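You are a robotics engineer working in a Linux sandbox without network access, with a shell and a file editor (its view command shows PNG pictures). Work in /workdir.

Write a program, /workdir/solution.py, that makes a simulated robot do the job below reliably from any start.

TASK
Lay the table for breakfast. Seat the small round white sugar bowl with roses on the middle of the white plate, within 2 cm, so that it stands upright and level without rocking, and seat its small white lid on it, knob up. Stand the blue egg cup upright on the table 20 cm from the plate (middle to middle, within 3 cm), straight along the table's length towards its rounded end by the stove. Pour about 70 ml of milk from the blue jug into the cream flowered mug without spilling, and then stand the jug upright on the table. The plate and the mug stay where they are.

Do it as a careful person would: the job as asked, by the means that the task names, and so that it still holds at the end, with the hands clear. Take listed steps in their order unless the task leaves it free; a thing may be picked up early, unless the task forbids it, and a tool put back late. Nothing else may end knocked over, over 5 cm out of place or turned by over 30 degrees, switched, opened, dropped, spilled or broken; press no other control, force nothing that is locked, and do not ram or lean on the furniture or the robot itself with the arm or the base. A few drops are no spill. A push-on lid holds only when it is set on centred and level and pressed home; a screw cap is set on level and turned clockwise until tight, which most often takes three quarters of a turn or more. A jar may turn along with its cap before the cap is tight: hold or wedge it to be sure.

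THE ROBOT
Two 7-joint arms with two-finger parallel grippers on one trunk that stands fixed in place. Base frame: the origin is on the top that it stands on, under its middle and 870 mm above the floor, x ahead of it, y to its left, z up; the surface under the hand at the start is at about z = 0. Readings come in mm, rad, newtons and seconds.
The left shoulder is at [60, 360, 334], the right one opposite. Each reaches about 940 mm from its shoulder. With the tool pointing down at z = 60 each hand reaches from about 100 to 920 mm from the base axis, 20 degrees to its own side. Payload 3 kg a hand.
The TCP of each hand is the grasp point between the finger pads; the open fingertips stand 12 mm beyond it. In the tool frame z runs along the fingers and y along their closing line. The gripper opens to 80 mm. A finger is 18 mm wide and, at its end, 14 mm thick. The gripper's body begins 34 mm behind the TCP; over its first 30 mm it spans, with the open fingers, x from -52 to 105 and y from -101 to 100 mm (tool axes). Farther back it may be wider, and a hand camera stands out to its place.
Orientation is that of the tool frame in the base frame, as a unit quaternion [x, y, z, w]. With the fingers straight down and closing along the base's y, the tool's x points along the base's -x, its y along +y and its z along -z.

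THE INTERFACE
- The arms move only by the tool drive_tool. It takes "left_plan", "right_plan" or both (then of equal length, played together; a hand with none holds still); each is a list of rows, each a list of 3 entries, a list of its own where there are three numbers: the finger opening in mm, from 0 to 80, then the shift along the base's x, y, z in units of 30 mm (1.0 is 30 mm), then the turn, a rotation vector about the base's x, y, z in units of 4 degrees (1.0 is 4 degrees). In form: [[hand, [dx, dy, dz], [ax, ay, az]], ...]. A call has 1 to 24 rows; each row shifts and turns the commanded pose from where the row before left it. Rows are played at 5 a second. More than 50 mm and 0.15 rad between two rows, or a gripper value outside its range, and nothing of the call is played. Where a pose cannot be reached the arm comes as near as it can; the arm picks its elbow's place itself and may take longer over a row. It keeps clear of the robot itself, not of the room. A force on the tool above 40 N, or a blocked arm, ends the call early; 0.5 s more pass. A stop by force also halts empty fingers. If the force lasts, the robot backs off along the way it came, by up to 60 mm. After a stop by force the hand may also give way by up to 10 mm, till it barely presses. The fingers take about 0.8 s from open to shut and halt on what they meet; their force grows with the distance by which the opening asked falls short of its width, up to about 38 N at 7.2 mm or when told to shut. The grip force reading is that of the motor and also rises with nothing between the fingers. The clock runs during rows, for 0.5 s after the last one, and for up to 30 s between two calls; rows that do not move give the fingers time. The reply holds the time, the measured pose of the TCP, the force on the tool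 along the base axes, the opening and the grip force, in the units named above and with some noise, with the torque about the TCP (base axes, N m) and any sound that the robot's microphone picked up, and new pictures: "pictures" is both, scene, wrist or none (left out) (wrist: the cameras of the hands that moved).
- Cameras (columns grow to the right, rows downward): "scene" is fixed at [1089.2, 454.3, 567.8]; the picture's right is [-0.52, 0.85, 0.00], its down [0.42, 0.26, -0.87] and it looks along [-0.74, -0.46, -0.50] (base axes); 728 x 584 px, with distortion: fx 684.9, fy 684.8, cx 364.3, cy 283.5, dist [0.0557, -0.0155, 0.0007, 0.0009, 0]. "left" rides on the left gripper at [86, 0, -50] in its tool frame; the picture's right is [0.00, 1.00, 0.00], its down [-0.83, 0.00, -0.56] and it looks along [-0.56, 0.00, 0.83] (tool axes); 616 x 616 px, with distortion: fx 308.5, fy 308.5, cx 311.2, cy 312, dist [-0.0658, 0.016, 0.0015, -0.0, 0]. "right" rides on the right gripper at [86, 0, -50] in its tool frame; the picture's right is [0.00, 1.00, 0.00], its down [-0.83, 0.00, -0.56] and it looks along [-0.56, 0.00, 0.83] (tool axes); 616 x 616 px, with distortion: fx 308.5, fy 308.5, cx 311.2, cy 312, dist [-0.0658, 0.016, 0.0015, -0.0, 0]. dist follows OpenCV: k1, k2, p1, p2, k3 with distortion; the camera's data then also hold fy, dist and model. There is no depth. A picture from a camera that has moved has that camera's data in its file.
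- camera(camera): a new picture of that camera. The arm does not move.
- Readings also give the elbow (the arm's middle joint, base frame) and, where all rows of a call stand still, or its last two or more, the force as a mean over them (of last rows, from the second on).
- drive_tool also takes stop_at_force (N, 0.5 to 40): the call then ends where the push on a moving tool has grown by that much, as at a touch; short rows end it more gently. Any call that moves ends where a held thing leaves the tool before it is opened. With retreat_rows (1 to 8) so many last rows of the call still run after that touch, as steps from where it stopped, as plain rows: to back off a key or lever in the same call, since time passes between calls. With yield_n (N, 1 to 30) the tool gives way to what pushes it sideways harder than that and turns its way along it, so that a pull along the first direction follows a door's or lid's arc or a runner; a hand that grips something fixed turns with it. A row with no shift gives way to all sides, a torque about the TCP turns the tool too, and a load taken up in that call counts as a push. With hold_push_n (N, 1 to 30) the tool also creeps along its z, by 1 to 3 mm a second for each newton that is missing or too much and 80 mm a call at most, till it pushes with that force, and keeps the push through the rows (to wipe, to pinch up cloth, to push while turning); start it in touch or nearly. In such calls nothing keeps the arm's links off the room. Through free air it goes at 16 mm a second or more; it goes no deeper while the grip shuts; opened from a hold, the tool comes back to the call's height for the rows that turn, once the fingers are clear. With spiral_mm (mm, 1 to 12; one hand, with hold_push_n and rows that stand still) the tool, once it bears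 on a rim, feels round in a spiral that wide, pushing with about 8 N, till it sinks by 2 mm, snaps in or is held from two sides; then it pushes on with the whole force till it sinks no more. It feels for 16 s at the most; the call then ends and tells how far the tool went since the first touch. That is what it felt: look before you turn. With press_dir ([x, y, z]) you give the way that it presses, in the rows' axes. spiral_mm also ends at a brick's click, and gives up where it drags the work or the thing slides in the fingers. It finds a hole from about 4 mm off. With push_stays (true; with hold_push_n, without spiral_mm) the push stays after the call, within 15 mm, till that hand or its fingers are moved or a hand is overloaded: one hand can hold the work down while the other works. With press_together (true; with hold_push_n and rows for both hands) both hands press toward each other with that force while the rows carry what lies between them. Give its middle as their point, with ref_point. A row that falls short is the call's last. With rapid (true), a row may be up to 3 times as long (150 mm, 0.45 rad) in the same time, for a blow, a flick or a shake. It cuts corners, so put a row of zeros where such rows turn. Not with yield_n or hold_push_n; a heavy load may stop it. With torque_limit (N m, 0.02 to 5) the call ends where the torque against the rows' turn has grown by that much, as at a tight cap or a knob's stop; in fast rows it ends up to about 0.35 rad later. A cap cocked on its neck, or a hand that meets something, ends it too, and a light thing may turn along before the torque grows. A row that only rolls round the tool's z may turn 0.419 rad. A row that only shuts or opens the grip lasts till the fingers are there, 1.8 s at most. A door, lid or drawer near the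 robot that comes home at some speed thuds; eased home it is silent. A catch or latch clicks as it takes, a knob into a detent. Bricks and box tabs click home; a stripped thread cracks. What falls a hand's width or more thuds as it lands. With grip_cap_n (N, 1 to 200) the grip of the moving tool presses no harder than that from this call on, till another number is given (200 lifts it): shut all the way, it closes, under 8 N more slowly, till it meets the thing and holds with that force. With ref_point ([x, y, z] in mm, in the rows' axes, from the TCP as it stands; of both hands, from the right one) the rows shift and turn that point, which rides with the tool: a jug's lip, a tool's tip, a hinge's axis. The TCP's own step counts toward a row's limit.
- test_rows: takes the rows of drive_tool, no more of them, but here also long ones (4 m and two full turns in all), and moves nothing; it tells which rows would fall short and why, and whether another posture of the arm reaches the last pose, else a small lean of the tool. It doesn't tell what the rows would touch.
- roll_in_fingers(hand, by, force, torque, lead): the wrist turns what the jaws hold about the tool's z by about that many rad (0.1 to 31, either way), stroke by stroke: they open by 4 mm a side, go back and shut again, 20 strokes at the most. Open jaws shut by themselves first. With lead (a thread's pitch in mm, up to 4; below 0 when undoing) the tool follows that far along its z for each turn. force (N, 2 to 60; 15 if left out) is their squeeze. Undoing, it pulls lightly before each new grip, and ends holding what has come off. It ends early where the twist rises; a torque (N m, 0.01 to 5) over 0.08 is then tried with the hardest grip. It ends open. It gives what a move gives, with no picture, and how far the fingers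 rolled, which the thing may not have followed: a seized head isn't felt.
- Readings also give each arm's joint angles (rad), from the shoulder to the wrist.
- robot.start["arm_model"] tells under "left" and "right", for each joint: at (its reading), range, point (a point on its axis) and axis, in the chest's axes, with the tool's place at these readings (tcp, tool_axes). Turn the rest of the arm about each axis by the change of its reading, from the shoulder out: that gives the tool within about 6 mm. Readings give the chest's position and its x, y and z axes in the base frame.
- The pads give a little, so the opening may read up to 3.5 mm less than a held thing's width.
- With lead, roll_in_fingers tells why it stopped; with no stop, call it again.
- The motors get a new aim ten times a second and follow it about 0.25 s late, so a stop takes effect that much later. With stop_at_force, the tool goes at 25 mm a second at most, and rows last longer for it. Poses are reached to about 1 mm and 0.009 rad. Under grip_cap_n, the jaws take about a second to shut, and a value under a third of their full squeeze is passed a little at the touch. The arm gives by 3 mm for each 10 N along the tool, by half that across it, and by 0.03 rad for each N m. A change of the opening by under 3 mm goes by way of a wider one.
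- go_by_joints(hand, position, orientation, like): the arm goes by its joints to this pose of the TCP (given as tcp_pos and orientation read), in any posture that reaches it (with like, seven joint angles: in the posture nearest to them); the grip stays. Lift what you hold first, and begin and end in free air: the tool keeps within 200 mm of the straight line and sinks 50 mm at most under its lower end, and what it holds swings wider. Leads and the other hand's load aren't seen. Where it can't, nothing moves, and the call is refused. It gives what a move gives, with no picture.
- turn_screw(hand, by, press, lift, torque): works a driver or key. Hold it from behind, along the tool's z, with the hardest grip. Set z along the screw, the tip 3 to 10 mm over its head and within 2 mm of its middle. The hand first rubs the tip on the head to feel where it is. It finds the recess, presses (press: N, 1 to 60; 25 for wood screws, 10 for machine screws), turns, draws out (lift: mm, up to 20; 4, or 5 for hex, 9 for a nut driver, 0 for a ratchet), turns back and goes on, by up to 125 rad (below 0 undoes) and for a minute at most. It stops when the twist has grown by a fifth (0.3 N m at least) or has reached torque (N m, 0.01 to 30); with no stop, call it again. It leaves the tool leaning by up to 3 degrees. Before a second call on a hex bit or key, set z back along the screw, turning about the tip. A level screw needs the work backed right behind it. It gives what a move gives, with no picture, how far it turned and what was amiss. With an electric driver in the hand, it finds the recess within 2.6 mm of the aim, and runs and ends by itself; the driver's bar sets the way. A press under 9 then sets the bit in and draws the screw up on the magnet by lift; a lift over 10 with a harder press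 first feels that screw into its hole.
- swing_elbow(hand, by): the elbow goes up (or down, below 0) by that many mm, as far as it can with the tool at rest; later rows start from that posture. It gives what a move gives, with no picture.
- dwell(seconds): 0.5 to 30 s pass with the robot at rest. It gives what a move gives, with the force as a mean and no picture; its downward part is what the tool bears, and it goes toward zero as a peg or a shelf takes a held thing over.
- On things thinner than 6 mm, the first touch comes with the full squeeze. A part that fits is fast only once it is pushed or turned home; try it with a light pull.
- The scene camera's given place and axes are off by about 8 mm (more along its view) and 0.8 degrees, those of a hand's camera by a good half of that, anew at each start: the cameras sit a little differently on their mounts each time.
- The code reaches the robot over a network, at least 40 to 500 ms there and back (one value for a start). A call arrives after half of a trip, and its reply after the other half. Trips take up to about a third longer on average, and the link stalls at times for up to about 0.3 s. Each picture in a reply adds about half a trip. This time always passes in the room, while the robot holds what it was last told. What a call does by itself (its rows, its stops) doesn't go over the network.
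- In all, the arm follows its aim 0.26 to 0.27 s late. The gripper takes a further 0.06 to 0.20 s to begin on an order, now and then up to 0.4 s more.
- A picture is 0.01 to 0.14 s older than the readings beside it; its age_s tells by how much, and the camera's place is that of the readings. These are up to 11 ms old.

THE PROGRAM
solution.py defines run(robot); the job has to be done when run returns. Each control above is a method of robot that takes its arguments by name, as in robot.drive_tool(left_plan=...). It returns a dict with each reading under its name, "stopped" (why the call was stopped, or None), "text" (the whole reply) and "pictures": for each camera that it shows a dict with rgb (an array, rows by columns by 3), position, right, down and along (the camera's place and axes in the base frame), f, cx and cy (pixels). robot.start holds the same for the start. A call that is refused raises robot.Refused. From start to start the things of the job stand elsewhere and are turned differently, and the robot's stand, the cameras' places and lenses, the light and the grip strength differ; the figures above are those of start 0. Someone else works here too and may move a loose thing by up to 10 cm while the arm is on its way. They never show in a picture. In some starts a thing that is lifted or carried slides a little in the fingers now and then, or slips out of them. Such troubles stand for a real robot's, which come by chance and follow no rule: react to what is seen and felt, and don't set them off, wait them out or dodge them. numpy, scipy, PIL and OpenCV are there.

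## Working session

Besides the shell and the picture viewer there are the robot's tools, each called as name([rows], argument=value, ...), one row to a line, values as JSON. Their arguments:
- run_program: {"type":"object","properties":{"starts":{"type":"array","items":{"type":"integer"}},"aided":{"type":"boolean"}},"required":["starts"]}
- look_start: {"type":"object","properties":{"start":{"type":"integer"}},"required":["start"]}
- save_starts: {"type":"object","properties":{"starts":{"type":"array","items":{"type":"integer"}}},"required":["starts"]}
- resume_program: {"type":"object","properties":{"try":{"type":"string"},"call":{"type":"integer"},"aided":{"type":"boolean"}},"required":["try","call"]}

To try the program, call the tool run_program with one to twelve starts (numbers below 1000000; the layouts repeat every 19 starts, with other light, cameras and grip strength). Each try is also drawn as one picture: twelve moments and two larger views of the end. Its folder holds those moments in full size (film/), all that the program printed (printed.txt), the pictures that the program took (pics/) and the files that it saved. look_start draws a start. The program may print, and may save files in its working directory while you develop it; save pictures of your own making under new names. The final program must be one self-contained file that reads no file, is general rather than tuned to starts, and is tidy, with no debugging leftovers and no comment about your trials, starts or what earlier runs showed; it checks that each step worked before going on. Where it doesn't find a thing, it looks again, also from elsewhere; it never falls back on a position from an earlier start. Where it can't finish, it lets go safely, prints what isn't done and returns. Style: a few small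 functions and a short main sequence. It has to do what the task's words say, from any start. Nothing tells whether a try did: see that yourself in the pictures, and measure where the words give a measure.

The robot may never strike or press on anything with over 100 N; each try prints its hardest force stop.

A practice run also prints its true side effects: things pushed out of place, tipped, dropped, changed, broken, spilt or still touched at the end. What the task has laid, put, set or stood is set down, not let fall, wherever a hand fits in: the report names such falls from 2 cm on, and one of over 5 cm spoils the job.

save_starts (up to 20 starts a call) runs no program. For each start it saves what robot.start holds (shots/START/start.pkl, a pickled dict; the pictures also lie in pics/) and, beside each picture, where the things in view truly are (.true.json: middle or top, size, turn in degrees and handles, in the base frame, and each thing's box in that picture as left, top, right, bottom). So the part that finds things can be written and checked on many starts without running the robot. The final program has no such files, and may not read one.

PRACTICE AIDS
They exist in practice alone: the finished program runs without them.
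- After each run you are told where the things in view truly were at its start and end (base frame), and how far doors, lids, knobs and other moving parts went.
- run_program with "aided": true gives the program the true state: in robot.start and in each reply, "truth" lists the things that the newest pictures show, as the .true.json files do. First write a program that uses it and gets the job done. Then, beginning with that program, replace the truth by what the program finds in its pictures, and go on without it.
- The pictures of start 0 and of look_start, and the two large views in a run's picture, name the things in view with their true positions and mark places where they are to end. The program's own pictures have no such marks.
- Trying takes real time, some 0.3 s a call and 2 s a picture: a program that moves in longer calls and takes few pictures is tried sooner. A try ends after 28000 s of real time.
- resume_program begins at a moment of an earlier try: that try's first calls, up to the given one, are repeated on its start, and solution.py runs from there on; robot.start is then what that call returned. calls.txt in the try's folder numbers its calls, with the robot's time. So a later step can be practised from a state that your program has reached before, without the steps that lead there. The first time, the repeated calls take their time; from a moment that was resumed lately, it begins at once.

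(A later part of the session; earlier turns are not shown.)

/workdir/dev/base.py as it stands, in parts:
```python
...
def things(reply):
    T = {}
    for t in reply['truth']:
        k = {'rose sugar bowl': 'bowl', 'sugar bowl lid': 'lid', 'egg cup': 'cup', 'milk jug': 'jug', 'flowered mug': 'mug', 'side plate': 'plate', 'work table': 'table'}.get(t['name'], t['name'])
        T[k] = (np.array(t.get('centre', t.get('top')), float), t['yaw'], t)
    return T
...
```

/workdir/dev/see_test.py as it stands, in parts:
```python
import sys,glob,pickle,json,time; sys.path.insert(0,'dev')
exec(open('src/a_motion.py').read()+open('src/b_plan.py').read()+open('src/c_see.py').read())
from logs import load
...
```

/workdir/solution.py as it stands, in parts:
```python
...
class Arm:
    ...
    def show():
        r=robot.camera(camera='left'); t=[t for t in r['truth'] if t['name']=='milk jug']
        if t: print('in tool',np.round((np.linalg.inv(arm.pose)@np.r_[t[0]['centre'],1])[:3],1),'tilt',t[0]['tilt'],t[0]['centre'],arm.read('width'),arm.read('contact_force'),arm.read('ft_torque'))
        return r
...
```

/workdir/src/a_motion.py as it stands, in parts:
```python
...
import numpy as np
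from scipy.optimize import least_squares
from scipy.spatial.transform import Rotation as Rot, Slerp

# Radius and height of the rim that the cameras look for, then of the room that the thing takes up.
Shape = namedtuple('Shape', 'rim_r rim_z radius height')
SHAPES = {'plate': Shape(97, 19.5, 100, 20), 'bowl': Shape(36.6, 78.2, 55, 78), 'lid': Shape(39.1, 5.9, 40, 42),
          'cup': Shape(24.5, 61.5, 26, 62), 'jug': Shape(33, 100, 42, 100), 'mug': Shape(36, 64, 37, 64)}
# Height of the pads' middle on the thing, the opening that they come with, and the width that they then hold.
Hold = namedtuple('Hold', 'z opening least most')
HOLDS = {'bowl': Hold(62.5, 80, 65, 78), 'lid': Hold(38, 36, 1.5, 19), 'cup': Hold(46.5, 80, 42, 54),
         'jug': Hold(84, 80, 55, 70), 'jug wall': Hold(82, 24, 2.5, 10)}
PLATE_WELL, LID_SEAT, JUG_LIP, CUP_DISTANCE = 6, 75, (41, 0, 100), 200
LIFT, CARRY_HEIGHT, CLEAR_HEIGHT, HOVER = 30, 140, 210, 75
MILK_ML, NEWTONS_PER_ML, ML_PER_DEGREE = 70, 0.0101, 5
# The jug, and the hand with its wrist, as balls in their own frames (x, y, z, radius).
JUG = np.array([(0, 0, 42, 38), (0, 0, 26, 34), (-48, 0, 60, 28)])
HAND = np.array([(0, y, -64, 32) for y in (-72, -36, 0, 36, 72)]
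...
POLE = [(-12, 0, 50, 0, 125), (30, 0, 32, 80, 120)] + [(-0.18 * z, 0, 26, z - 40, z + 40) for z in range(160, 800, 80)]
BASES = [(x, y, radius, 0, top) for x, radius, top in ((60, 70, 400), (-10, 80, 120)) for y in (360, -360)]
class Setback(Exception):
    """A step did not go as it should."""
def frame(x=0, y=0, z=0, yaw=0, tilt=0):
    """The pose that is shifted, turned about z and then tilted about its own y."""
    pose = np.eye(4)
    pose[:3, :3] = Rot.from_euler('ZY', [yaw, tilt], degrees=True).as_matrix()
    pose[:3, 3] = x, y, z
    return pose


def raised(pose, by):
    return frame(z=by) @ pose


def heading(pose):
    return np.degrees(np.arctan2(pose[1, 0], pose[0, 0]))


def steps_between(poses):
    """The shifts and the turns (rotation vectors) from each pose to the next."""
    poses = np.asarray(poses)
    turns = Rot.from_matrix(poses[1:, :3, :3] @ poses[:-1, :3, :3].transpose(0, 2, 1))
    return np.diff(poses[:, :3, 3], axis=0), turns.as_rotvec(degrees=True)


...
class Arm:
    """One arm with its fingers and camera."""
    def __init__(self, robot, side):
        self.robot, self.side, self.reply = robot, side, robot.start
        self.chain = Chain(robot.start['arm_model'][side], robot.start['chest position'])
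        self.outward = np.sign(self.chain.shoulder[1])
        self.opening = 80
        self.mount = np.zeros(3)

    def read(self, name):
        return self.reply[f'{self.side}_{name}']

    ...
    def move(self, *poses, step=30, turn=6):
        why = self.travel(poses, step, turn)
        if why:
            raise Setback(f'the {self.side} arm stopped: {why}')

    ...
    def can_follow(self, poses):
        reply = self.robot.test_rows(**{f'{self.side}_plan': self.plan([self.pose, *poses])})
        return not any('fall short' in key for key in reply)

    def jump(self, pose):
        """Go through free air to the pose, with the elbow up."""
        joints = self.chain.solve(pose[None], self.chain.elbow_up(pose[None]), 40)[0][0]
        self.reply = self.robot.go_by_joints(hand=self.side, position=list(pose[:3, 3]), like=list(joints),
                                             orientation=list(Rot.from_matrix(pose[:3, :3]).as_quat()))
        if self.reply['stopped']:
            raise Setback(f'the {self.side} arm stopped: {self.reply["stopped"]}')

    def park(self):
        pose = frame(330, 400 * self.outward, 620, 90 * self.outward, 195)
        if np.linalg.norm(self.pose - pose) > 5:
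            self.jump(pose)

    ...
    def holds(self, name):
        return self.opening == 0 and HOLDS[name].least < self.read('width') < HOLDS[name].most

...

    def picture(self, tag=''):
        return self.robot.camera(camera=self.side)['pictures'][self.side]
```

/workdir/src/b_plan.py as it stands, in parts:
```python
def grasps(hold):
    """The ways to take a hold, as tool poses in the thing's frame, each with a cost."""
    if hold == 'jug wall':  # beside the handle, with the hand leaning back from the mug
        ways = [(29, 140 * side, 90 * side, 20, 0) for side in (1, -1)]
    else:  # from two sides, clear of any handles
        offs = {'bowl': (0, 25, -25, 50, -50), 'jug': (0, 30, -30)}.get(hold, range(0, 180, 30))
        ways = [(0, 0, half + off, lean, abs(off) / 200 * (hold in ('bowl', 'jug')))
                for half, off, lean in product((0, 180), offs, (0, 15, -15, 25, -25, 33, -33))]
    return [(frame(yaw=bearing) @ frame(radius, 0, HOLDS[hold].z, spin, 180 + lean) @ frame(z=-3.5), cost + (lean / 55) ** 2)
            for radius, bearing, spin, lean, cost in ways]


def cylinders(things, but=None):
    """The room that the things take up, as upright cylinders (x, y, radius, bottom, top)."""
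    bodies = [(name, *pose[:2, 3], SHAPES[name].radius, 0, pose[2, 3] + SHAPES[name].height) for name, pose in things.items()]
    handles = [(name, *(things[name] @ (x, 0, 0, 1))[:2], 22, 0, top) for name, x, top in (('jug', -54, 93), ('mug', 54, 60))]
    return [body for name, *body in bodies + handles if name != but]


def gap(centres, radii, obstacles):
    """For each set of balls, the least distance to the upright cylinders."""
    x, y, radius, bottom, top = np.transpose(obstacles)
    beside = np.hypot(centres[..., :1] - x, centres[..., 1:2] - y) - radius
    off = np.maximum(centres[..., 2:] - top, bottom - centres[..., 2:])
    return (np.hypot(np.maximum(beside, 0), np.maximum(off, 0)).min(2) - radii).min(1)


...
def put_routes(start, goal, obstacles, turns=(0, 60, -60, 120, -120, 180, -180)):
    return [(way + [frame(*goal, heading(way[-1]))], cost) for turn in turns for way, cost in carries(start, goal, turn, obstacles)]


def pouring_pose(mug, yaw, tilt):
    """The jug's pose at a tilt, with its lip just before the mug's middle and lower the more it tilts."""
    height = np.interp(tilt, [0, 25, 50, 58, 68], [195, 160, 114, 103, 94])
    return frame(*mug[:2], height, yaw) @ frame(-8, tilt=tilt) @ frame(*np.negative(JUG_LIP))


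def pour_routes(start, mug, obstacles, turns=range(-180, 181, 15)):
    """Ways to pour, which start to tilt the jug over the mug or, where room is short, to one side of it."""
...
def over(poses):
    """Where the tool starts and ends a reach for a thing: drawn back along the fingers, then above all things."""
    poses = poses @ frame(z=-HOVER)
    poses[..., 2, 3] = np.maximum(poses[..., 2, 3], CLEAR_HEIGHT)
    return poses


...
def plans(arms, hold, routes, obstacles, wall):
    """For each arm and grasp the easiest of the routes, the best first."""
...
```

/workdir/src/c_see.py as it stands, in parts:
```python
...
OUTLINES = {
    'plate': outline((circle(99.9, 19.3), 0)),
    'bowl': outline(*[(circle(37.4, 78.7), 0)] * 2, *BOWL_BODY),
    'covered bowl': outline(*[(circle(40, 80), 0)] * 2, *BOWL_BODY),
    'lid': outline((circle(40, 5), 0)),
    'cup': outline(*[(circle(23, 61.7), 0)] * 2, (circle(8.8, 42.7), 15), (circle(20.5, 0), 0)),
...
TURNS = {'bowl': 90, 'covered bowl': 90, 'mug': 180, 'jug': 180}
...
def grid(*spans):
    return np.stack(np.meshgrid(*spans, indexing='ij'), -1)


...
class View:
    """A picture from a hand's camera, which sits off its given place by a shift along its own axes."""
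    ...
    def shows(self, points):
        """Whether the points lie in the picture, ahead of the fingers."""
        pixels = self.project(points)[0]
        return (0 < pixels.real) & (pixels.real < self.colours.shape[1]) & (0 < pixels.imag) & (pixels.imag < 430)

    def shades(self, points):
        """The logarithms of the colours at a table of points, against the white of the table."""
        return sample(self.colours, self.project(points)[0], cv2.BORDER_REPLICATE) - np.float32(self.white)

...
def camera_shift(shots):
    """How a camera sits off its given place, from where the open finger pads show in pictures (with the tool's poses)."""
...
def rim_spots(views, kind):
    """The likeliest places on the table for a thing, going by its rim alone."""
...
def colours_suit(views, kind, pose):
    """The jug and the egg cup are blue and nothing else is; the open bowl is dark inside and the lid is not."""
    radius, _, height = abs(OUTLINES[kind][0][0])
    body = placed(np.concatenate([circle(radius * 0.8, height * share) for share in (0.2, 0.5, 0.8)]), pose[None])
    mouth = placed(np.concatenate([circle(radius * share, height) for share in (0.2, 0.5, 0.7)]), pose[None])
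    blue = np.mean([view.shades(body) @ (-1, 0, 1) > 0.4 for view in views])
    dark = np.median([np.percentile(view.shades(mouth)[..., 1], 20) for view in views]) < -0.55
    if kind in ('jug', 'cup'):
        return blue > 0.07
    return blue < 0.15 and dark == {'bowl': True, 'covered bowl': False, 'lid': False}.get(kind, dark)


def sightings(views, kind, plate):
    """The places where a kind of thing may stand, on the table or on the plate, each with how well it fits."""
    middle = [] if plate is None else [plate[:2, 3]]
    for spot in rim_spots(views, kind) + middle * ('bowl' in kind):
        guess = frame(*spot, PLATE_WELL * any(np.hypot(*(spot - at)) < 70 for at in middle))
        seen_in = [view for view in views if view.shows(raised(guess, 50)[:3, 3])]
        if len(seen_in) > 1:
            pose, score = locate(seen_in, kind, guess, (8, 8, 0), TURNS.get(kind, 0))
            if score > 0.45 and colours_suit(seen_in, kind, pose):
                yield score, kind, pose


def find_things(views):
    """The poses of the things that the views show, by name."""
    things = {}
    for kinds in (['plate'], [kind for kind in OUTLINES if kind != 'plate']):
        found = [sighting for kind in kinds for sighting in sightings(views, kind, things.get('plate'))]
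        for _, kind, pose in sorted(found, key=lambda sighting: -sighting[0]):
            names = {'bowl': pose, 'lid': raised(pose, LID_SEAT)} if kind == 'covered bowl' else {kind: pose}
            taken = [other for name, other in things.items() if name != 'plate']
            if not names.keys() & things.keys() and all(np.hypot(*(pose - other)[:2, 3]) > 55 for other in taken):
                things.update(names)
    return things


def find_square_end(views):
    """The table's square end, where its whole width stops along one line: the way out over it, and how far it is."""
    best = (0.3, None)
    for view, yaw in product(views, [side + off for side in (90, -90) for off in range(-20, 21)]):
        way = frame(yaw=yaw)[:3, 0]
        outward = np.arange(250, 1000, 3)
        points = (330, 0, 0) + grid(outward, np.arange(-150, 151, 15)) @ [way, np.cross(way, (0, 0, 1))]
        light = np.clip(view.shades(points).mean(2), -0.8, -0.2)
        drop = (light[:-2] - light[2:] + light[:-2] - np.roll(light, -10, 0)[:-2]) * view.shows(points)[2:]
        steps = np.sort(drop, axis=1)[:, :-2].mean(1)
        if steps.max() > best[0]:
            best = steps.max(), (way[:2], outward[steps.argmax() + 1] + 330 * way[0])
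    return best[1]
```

```bash
cd /workdir; python - <<'E'
s=open('src/c_see.py').read()
s=s.replace("dark = np.median([np.percentile(view.shades(mouth)[..., 1], 20) for view in views]) < -0.55","dark = np.percentile([np.percentile(view.shades(mouth)[..., 1], 20) for view in views], 20) < -0.62")
s=s.replace("""    for spot in rim_spots(views, kind) + middle * ('bowl' in kind):
""","""    for spot in rim_spots(views, kind) * (kind != 'covered bowl') + middle * ('bowl' in kind):
""")
s=s.replace("if score > 0.45 and colours_suit","if score > (0.45 if 'bowl' in kind else 0.58) and colours_suit")
s=s.replace("for kinds in (['plate'], [kind for kind in OUTLINES if kind != 'plate']):","for kinds in (['plate'], ['jug'], ['cup'], ['mug', 'bowl', 'covered bowl'], ['lid']):")
s+="\n\n"
open('src/c_see.py','w').write(s)
s=open('src/b_plan.py').read()
s=s.replace("(29, 140 * side","(28.5, 141 * side").replace("('jug', -54, 93)","('jug', -56, 93)")
open('src/b_plan.py','w').write(s)
s=open('src/a_motion.py').read()
s=s.replace("(41, 0, 100)","(39, 0, 100)").replace("(-48, 0, 60, 28)","(-50, 0, 60, 28)")
a=s.index("# Radius and height of the rim"); b=s.index("# Height of the pads")
s=s[:a]+"""# The radius and the height of the room that each thing takes up.
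SIZES = {'plate': (100, 20), 'bowl': (55, 78), 'lid': (40, 42), 'cup': (26, 62), 'jug': (42, 100), 'mug': (37, 64)}
"""+s[b:]
s=s.replace("from scipy.optimize import least_squares\n","")
s=s.replace("""        self.opening = 80
        self.mount = np.zeros(3)
""","""        self.opening, self.camera_shift = 80, None
""")
s=s.replace("""    def picture(self, tag=''):
        return self.robot.camera(camera=self.side)['pictures'][self.side]
""","""    def picture(self):
        return self.robot.camera(camera=self.side)['pictures'][self.side]

""")
s=s.replace('''def steps_between(poses):''','''def turn_between(first, last):
    return (heading(last) - heading(first) + 180) % 360 - 180


def apart(first, last):
    return np.linalg.norm(first[:3, 3] - last[:3, 3])


def steps_between(poses):''')
open('src/a_motion.py','w').write(s)
s=open('src/b_plan.py').read()
s=s.replace("SHAPES[name].radius, 0, pose[2, 3] + SHAPES[name].height)","SIZES[name][0], 0, pose[2, 3] + SIZES[name][1])")
open('src/b_plan.py','w').write(s)
s=open('dev/lay.py').read().replace("-16.5","-19"); open('dev/lay.py','w').write(s)
E
cat > src/d_job.py <<'E'
Held = namedtuple('Held', 'arm hold trail')


class Table:
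    """The two arms and what they know of the table."""

    def __init__(self, robot):
        self.robot, self.arms, self.held = robot, [Arm(robot, 'left'), Arm(robot, 'right')], None
        self.things, self.to_round_end, self.wall = {}, None, None
        self.lid_seated, self.jug_moved, self.full_weight, self.poured = False, False, None, 0

    def survey(self, attempt):
        """Look the table over with both hands, from other places at each attempt."""
        views, shift = [], (0, 40, -30, 70)[attempt % 4]
        for arm in self.arms:
            arm.park()
        for arm in self.arms:
            shots = [(arm.picture(), arm.pose)]
            for y in (410, 130):
                arm.jump(frame(385 + shift, (y - shift) * arm.outward, 420, 0, 206 - shift / 10))
                shots.append((arm.picture(), arm.pose))
            arm.park()
            if arm.camera_shift is None:
                arm.camera_shift = camera_shift(shots)
            views += [View(picture, arm.camera_shift) for picture, _ in shots]
        if self.wall is None:
            way, distance = find_square_end(views)
            self.to_round_end, self.wall = -way, np.r_[way, distance + 100]
        self.things = find_things(views)
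        missing = [name for name in SIZES if name not in self.things]
        if missing:
            raise Setback(f'not seen standing: {", ".join(missing)}')

    def look(self, view, name, least=0.5):
        """Find a thing exactly, near where it is thought to be; at least a share of its outline must show."""
        pose, score = locate([view], name, self.things[name], (14, 14, 0), TURNS.get(name, 0))
        if score < least:
            raise Setback(f'the {name} is not where it was')
        self.things[name] = pose
        return pose

    def goal(self, name):
        """Where a thing belongs."""
        if name == 'lid':
            return raised(self.things['bowl'], LID_SEAT)
        return frame(*{'bowl': (0, 0, PLATE_WELL), 'cup': CUP_DISTANCE * self.to_round_end}[name]) @ self.things['plate']

    def undone(self):
        steps = [name for name in ('bowl', 'lid', 'cup') if name not in self.things or apart(self.things[name], self.goal(name)) > 16
                 or name == 'lid' and not self.lid_seated]
        return steps + ['milk'] * (self.poured < MILK_ML - 10)

    def free_spots(self, name):
        """A few clear places on the table, well apart."""
        spots = grid(range(240, 481, 40), range(-520, 521, 40), [0]).reshape(-1, 3)
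        room = np.minimum(gap(spots[:, None], 0, cylinders(self.things, name) + POLE + BASES), self.wall[2] - 150 - spots[:, :2] @ self.wall[:2])
        chosen = []
        for index in np.argsort(-room):
            if room[index] > 100 and all(np.linalg.norm(spots[index] - spot) > 150 for spot in chosen):
                chosen.append(spots[index])
        return chosen

    def approach(self, options):
        """Bring a hand over the start of the first plan that its arm can follow, if need be by the plan's way back."""
        for plan, entry in product(options[:15], (0, 4, 7)):
            path = plan.route @ plan.grasp
            way_in = over(path[entry::-1])
            for arm in self.arms:
                if arm is not plan.arm:
                    arm.park()
            try:
                plan.arm.jump(way_in[0])
            except self.robot.Refused:
                continue
            if plan.arm.can_follow([*way_in[1:], *path]):
                plan.arm.move(*way_in)
                return plan
        return None

    def reach(self, name, hold, routes, least=-np.inf):
        """Plan among the routes that a function gives and go over the thing; plan again if it then proves to be turned."""
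        obstacles = cylinders(self.things, name)
        for _ in range(3):
            options = plans(self.arms, hold, routes(self.things[name], obstacles), obstacles, self.wall)
            plan = self.approach([plan for plan in options if plan.score > least])
            if not plan or abs(turn_between(plan.route[0], self.look(plan.arm.view(), name))) < 12:
                return plan
        raise Setback(f'the {name} looks turned each time')

    def pick(self, name, plan):
        """Look from close by, take the thing and lift it a little."""
        arm, grasp = plan.arm, plan.grasp
        arm.opening = HOLDS[plan.hold].opening
        arm.move(self.things[name] @ grasp @ frame(z=-HOVER))
        start = self.look(arm.view(), name, 0.4)
        if abs(turn_between(plan.route[0], start)) > 15:
            raise Setback(f'the {name} is not as it was')
        arm.move(start @ grasp @ frame(z=-45))
        if arm.touch(start @ grasp, 4) > 3:
            raise Setback(f'the fingers met something over the {name}')
        arm.fingers(0, grip_cap_n=25)
        if not arm.holds(plan.hold):
            raise Setback(f'the fingers did not close on the {name} as they should')
        self.held = Held(arm, plan.hold, [start @ grasp])
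        self.take_along([raised(start, 15) @ grasp], step=8)

    def take_along(self, poses, step=20, turn=5):
        arm, hold, trail = self.held
        arm.move(*poses, step=step, turn=turn)
        trail.extend(poses)
        if not arm.holds(hold):
            raise Setback('the fingers lost their hold')

    def grasp_seen(self, view, name, grasp):
        """The tool's pose on the thing that it holds, as the camera shows it."""
        tool = self.held.arm.pose
        pose, score = locate([view], name, tool @ np.linalg.inv(grasp), (8, 8, 3), 10 * (name in TURNS))
        if score < 0.3:
            raise Setback(f'the {name} does not sit in the fingers as it should')
        return np.linalg.inv(pose) @ tool

    def set_down(self, pose):
        """Lower what is held till it stands, let go and draw back."""
        arm, hold, _ = self.held
        high = arm.touch(raised(pose, -12), 2.5) - 12
        if not -11 < high < 8:
            self.held.trail.append(raised(pose, 30))
            raise Setback(f'the {hold} did not come to rest at its height')
        self.held = None
        arm.fingers(HOLDS[hold].opening)
        arm.move(arm.pose @ frame(z=-HOVER), step=20)

    def let_go(self):
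        """Take what is held back to where it stood, and draw the hands up."""
        if self.held and self.held.arm.holds(self.held.hold):
            arm, _, trail = self.held
            arm.move(*trail[:0:-1], step=15, turn=4)
            del trail[1:]
            self.set_down(trail[0])
        self.held = None
        for arm in self.arms:
            if arm.pose[2, 3] < CLEAR_HEIGHT - 5:
                arm.fingers(max(arm.opening, 24))
                arm.move(arm.pose @ frame(z=-HOVER), over(arm.pose), step=20)
            arm.fingers(80)

    def put(self, name, routes, onto=None):
        """Move a thing by one of the routes; if it goes onto another thing, centre it on that by sight."""
        plan = self.reach(name, name, routes)
        if not plan:
            raise Setback(f'no arm can take the {name} there')
        arm, grasp, end = plan.arm, plan.grasp, plan.route[-1].copy()
        self.pick(name, plan)
        self.take_along(plan.route[1:-1] @ grasp)
        if onto:
            aside = frame(yaw=heading(arm.pose))[:2, 0] * -60
            if arm.can_follow([frame(*aside) @ arm.pose]):
                self.take_along([frame(*aside) @ arm.pose])
            view = arm.view()
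            end[:2, 3], grasp = self.look(view, onto, 0.3)[:2, 3], self.grasp_seen(view, name, grasp)
            self.take_along([frame(*end[:2, 3], plan.route[-2][2, 3], heading(end)) @ grasp])
        self.take_along([raised(end, 25) @ grasp])
        self.set_down(end @ grasp)
        self.things[name] = end
        arm.move(over(end @ grasp))
        self.look(arm.view(), name)
        self.let_go()

    def put_aside(self, name):
        self.put(name, lambda start, obstacles: [route for spot in self.free_spots(name)[:3] for route in put_routes(start, spot, obstacles, [0])])

    def lay(self, name):
        """Put the bowl, the lid or the egg cup where it belongs."""
        if name == 'bowl' and apart(self.things['lid'], self.goal('lid')) < 20:
            self.put_aside('lid')
        self.put(name, lambda start, obstacles: put_routes(start, self.goal(name)[:3, 3], obstacles), {'bowl': 'plate', 'lid': 'bowl'}.get(name))
        self.lid_seated = apart(self.things['lid'], self.goal('lid')) < 3.5 if name == 'lid' else self.lid_seated
        if name in self.undone():
            raise Setback(f'the {name} is off its place')

    def stand_jug_handily(self):
        """Stand the jug in a place and turned in a way from which an arm can pour."""
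        mug, obstacles, stands = self.things['mug'][:3, 3], cylinders(self.things, 'jug'), []
        for spot in self.free_spots('jug')[:6]:
            routes = [route for yaw in range(0, 360, 15) for route in pour_routes(frame(*spot, yaw), mug, obstacles, [0])]
            stands += plans(self.arms, 'jug wall', routes, obstacles, self.wall)
        self.put('jug', lambda start, obstacles: [
            (route, cost - stand.score) for stand in stands
            for route, cost in put_routes(start, stand.route[0][:3, 3], obstacles, [turn_between(start, stand.route[0])])])
        self.jug_moved = True

    def take_jug_to_mug(self):
        """Bring the jug, tilted short of pouring, to the mug, and return the grasp on it."""
        def routes(start, obstacles):
            return pour_routes(start, self.things['mug'][:3, 3], obstacles)
        plan = not self.jug_moved and self.reach('jug', 'jug wall', routes, -0.1)
        if not plan and not self.jug_moved:
            self.stand_jug_handily()
        plan = plan or self.reach('jug', 'jug wall', routes)
        if not plan:
            self.jug_moved = False
            raise Setback('no arm can pour from the jug')
        self.pick('jug', plan)
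        arm, planned_mug, seen = plan.arm, self.things['mug'], False
        grasp = self.grasp_seen(arm.view(), 'jug', plan.grasp)
        self.full_weight = self.full_weight or arm.weigh(30)
        self.take_along(plan.route[1:7] @ grasp)
        for pose in plan.route[7:11]:
            self.take_along([frame(*(self.things['mug'] - planned_mug)[:3, 3]) @ pose @ grasp], step=12, turn=3)
            view = None if seen else arm.view()
            if view and view.shows(raised(planned_mug, SIZES['mug'][1])[:3, 3]):
                seen = self.look(view, 'mug', 0.35) is not None
        return grasp, heading(plan.route[7])

    def pour(self):
        """Tilt the jug step by step till it has lost the milk's weight, then stand it back."""
        grasp, yaw = self.take_jug_to_mug()
        tilt = 52
        while tilt < 95:
            self.poured = (self.full_weight - self.held.arm.weigh(3 if self.poured < 30 else 20)) / NEWTONS_PER_ML
            if self.poured > MILK_ML - 3:
                break
            tilt += np.clip(0.7 * (MILK_ML - self.poured) / ML_PER_DEGREE, 0.8, 4)
            self.take_along([pouring_pose(self.things['mug'][:3, 3], yaw, tilt) @ grasp], step=8, turn=1.5)
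        self.let_go()


def run(robot):
    table = Table(robot)
    for attempt in range(8):
        try:
            table.let_go()
            table.survey(attempt)
            if not table.undone():
                print('The table is laid.')
                return
            while table.undone():
                step = table.undone()[0]
                table.pour() if step == 'milk' else table.lay(step)
        except (Setback, robot.Refused) as why:
            print(f'Setback: {why}.')
    table.let_go()
    print('Not done:', ', '.join(table.undone()))
E
python - <<'E'
s=open('/workdir/src/a_motion.py').read()
s=s.rstrip('\n')+'''

    def view(self):
        return View(self.picture(), self.camera_shift)


'''
open('/workdir/src/a_motion.py','w').write(s)
s=open('/workdir/src/c_see.py').read()
s=s.replace("    best = (0.3, None)\n","    found = []\n").replace("""        if steps.max() > best[0]:
            best = steps.max(), (way[:2], outward[steps.argmax() + 1] + 330 * way[0])
    return best[1]
""","""        found.append((steps.max(), way[:2], outward[steps.argmax() + 1] + 330 * way[0]))
    step, way, distance = max(found, key=lambda end: end[0])
    if step < 0.3:
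        raise Setback("the table's ends are not seen")
    return way, distance
""")
open('/workdir/src/c_see.py','w').write(s)
E
cat > dev/aid.py <<'E'


# ---- development aids: log pictures, print errors against the truth (never used for control) ----
import pickle, time, traceback, sys
NAMES={'rose sugar bowl': 'bowl', 'sugar bowl lid': 'lid', 'egg cup': 'cup', 'milk jug': 'jug', 'flowered mug': 'mug', 'side plate': 'plate', 'work table': 'table'}
LOG=[]; LAST={}
def parse(lst):
    T={}
    for t in lst or []:
        k=NAMES.get(t['name'])
        if k is None: continue
        c=t.get('centre',t.get('top')); z=t['foot_top_z'][0] if 'foot_top_z' in t else 0
        P=frame(c[0],c[1],z,t['yaw'])
        if k=='jug': P=P@frame(-19,0,0,180)
        if k=='mug': P=P@frame(-19.5)
        T[k]=P; LAST['tilt',k]=t.get('tilt')
    return T
def _picture(self):
    r=self.robot.camera(camera=self.side); pic=r['pictures'][self.side]; pic['truth']=r.get('truth'); LAST.update(parse(pic['truth'])); LAST['t']=r['time']
    e=dict(pic); e['rgb']=cv2.imencode('.png',pic['rgb'])[1]; f=sys._getframe(1).f_code.co_name
    LOG.append(dict(tag='' if f=='survey' else '?',side=self.side,pic=e,pose=self.pose,width=self.read('width'),time=r['time']))
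    return pic
Arm.picture=_picture
def err(k,P):
    if k not in LAST: return ''
    m=180 if k=='bowl' else 360
    return f"err {np.round((P-LAST[k])[:3,3],1)}"+(f" yaw {(turn_between(LAST[k],P)+m/2)%m-m/2:.0f}" if k in TURNS else '')+(f" TILT {LAST['tilt',k]}" if (LAST['tilt',k] or 0)>2 else '')
_locate=locate
def locate(views,kind,guess,reach,turn):
    P,s=_locate(views,kind,guess,reach,turn); f=sys._getframe(1).f_code.co_name
    if f!='sightings':
        LOG[-1].setdefault('fits',[]).append((kind,guess,P,s)); LOG[-1]['tag']=kind; LOG[-1]['shift']=(views[0].position-LOG[-1]['pic']['position'])@views[0].axes.T
        print(f"   #{len(LOG)-1} {f} {kind} score {s:.2f} moved {np.round((P-guess)[:3,3],1)} {turn_between(guess,P):.0f} {err(kind,P)}")
    return P,s
_find=find_things
def find_things(views):
    T=_find(views); print(f"survey #{len(LOG)-6} t {LAST['t']:.0f}",' | '.join(f"{k} {err(k,P) or np.round(P[:3,3])}" for k,P in T.items())); return T
_approach=Table.approach
def approach(self,options):
    p=_approach(self,options)
    print('plan',len(options),'->',p and (f"#{[o is p for o in options].index(True)} {p.hold} {p.arm.side} score {p.score:.2f} lean {np.degrees(np.arcsin(p.grasp[2,0])):.0f} spin {heading(p.grasp):.0f} height {p.route[1,2,3]:.0f} to {np.round(p.route[7,:3,3])} t {p.arm.reply['time']:.0f}"))
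    return p
Table.approach=approach
_fingers=Arm.fingers
def fingers(self,opening,**kw):
    _fingers(self,opening,**kw)
    if opening==0: print('   grip',self.read('width'),self.read('grasp_force'),self.read('contact_force'),self.reply['stopped'])
Arm.fingers=fingers
_touch=Arm.touch
def touch(self,pose,force):
    h=_touch(self,pose,force)
    if force<3: print('   contact',round(h-12,1))
    return h
Arm.touch=touch
_weigh=Arm.weigh
def weigh(self,seconds):
    w=_weigh(self,seconds); LAST.setdefault('w',w); print(f"   weigh {seconds}s {w:.2f} -> {(LAST['w']-w)/NEWTONS_PER_ML:.0f} ml"); return w
Arm.weigh=weigh
_run=run
def run(robot):
    try: _run(robot)
    except Exception: print(traceback.format_exc())
    pickle.dump(LOG,open('log.pkl','wb'))
E
cat > dev/mk.sh <<'E'
#!/bin/bash
# mk.sh log|final
cd /workdir
cat src/a_motion.py src/b_plan.py src/c_see.py src/d_job.py > solution.py
[ $1 = log ] && cat dev/aid.py >> solution.py
python -m py_compile solution.py && wc -l solution.py; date
E
dev/mk.sh log
(python dev/see_test.py 021_start33 019_start7 > /tmp/a.txt 2>&1 & python dev/see_test.py 021_start25 021_start29 > /tmp/b.txt 2>&1; wait); cat /tmp/a.txt /tmp/b.txt
```

```text
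837 solution.py
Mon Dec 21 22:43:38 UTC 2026
021_start33 [ 1.4 -1.5  2.5] [ 3.5  2.6 -3. ]
   bowl 0.72/0.55 d3 y2 | cup 0.86/0.00 d1 | jug 0.70/0.00 d4 y1 | lid 0.89/0.00 d3 | mug 0.87/0.68 d3 y-0 | plate 0.94/0.00 d3 | end (91, 629) 13 s
   bowl 0.62/0.00 d2 y0 | cup 0.80/0.00 d2 | jug 0.83/0.00 d2 y1 | lid 0.00/0.86 d2 | mug 0.82/0.00 d2 y-0 | plate 0.93/0.00 d4 | end (91, 629) 12 s
019_start7 [ 1.1 -0.5 -7.4] [-3.8  2.9  4.7]
   bowl 0.74/0.53 d2 y2 | cup 0.77/0.71 d3 | jug 0.90/0.00 d2 y-0 | lid 0.78/0.00 d3 | mug 0.85/0.58 d5 y-3 | plate 0.92/0.00 d1 | end (90, 643) 11 s
   bowl 0.58/0.00 d0 y1 | cup 0.85/0.77 d3 | jug 0.87/0.00 d2 y1 | lid 0.00/0.89 d3 | mug 0.86/0.00 d5 y-3 | plate 0.92/0.00 d1 | end (90, 643) 11 s
021_start25 [ 1.2  1.6 -7.2] [ 3.1 -1.2 -4.2]
   bowl 0.69/0.54 d3 y-1 | cup 0.86/0.00 d1 | jug 0.85/0.00 d1 y0 | lid 0.85/0.92 d1 | mug 0.84/0.00 d2 y-1 | plate 0.81/0.00 d2 | end (90, 639) 12 s
   bowl 0.62/0.56 d1 y-1 | cup 0.85/0.66 d2 | jug 0.88/0.00 d2 y-1 | lid 0.00/0.00 d1 | mug 0.82/0.00 d3 y-1 | plate 0.88/0.00 d2 | end (90, 639) 12 s
021_start29 [6.1 4.7 0.2] [ 3.1  1.6 -7.4]
   bowl 0.74/0.47 d1 y1 | cup 0.82/0.66 d1 | jug 0.86/0.00 d2 y-0 | lid 0.91/0.00 d2 | mug 0.75/0.00 d1 y2 | plate 0.95/0.00 d1 | end (90, 635) 12 s
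   bowl 0.57/0.50 d1 y-2 | cup 0.82/0.00 d2 | jug MISSING | lid 0.00/0.00 d2 | mug 0.78/0.00 d1 y0 | plate 0.92/0.00 d1 | end (90, 635) 11 s
```

```bash
cd /workdir; ls; cat dev/mk.sh; wc -l src/*.py dev/aid.py
```

```text
__pycache__
dev
pics
runs
shots
solution.py
src
src_v1
start0
#!/bin/bash
# mk.sh log|final
cd /workdir
cat src/a_motion.py src/b_plan.py src/c_see.py src/d_job.py > solution.py
[ $1 = log ] && cat dev/aid.py >> solution.py
python -m py_compile solution.py && wc -l solution.py; date
  212 src/a_motion.py
  111 src/b_plan.py
  208 src/c_see.py
  243 src/d_job.py
   63 dev/aid.py
  837 total
```

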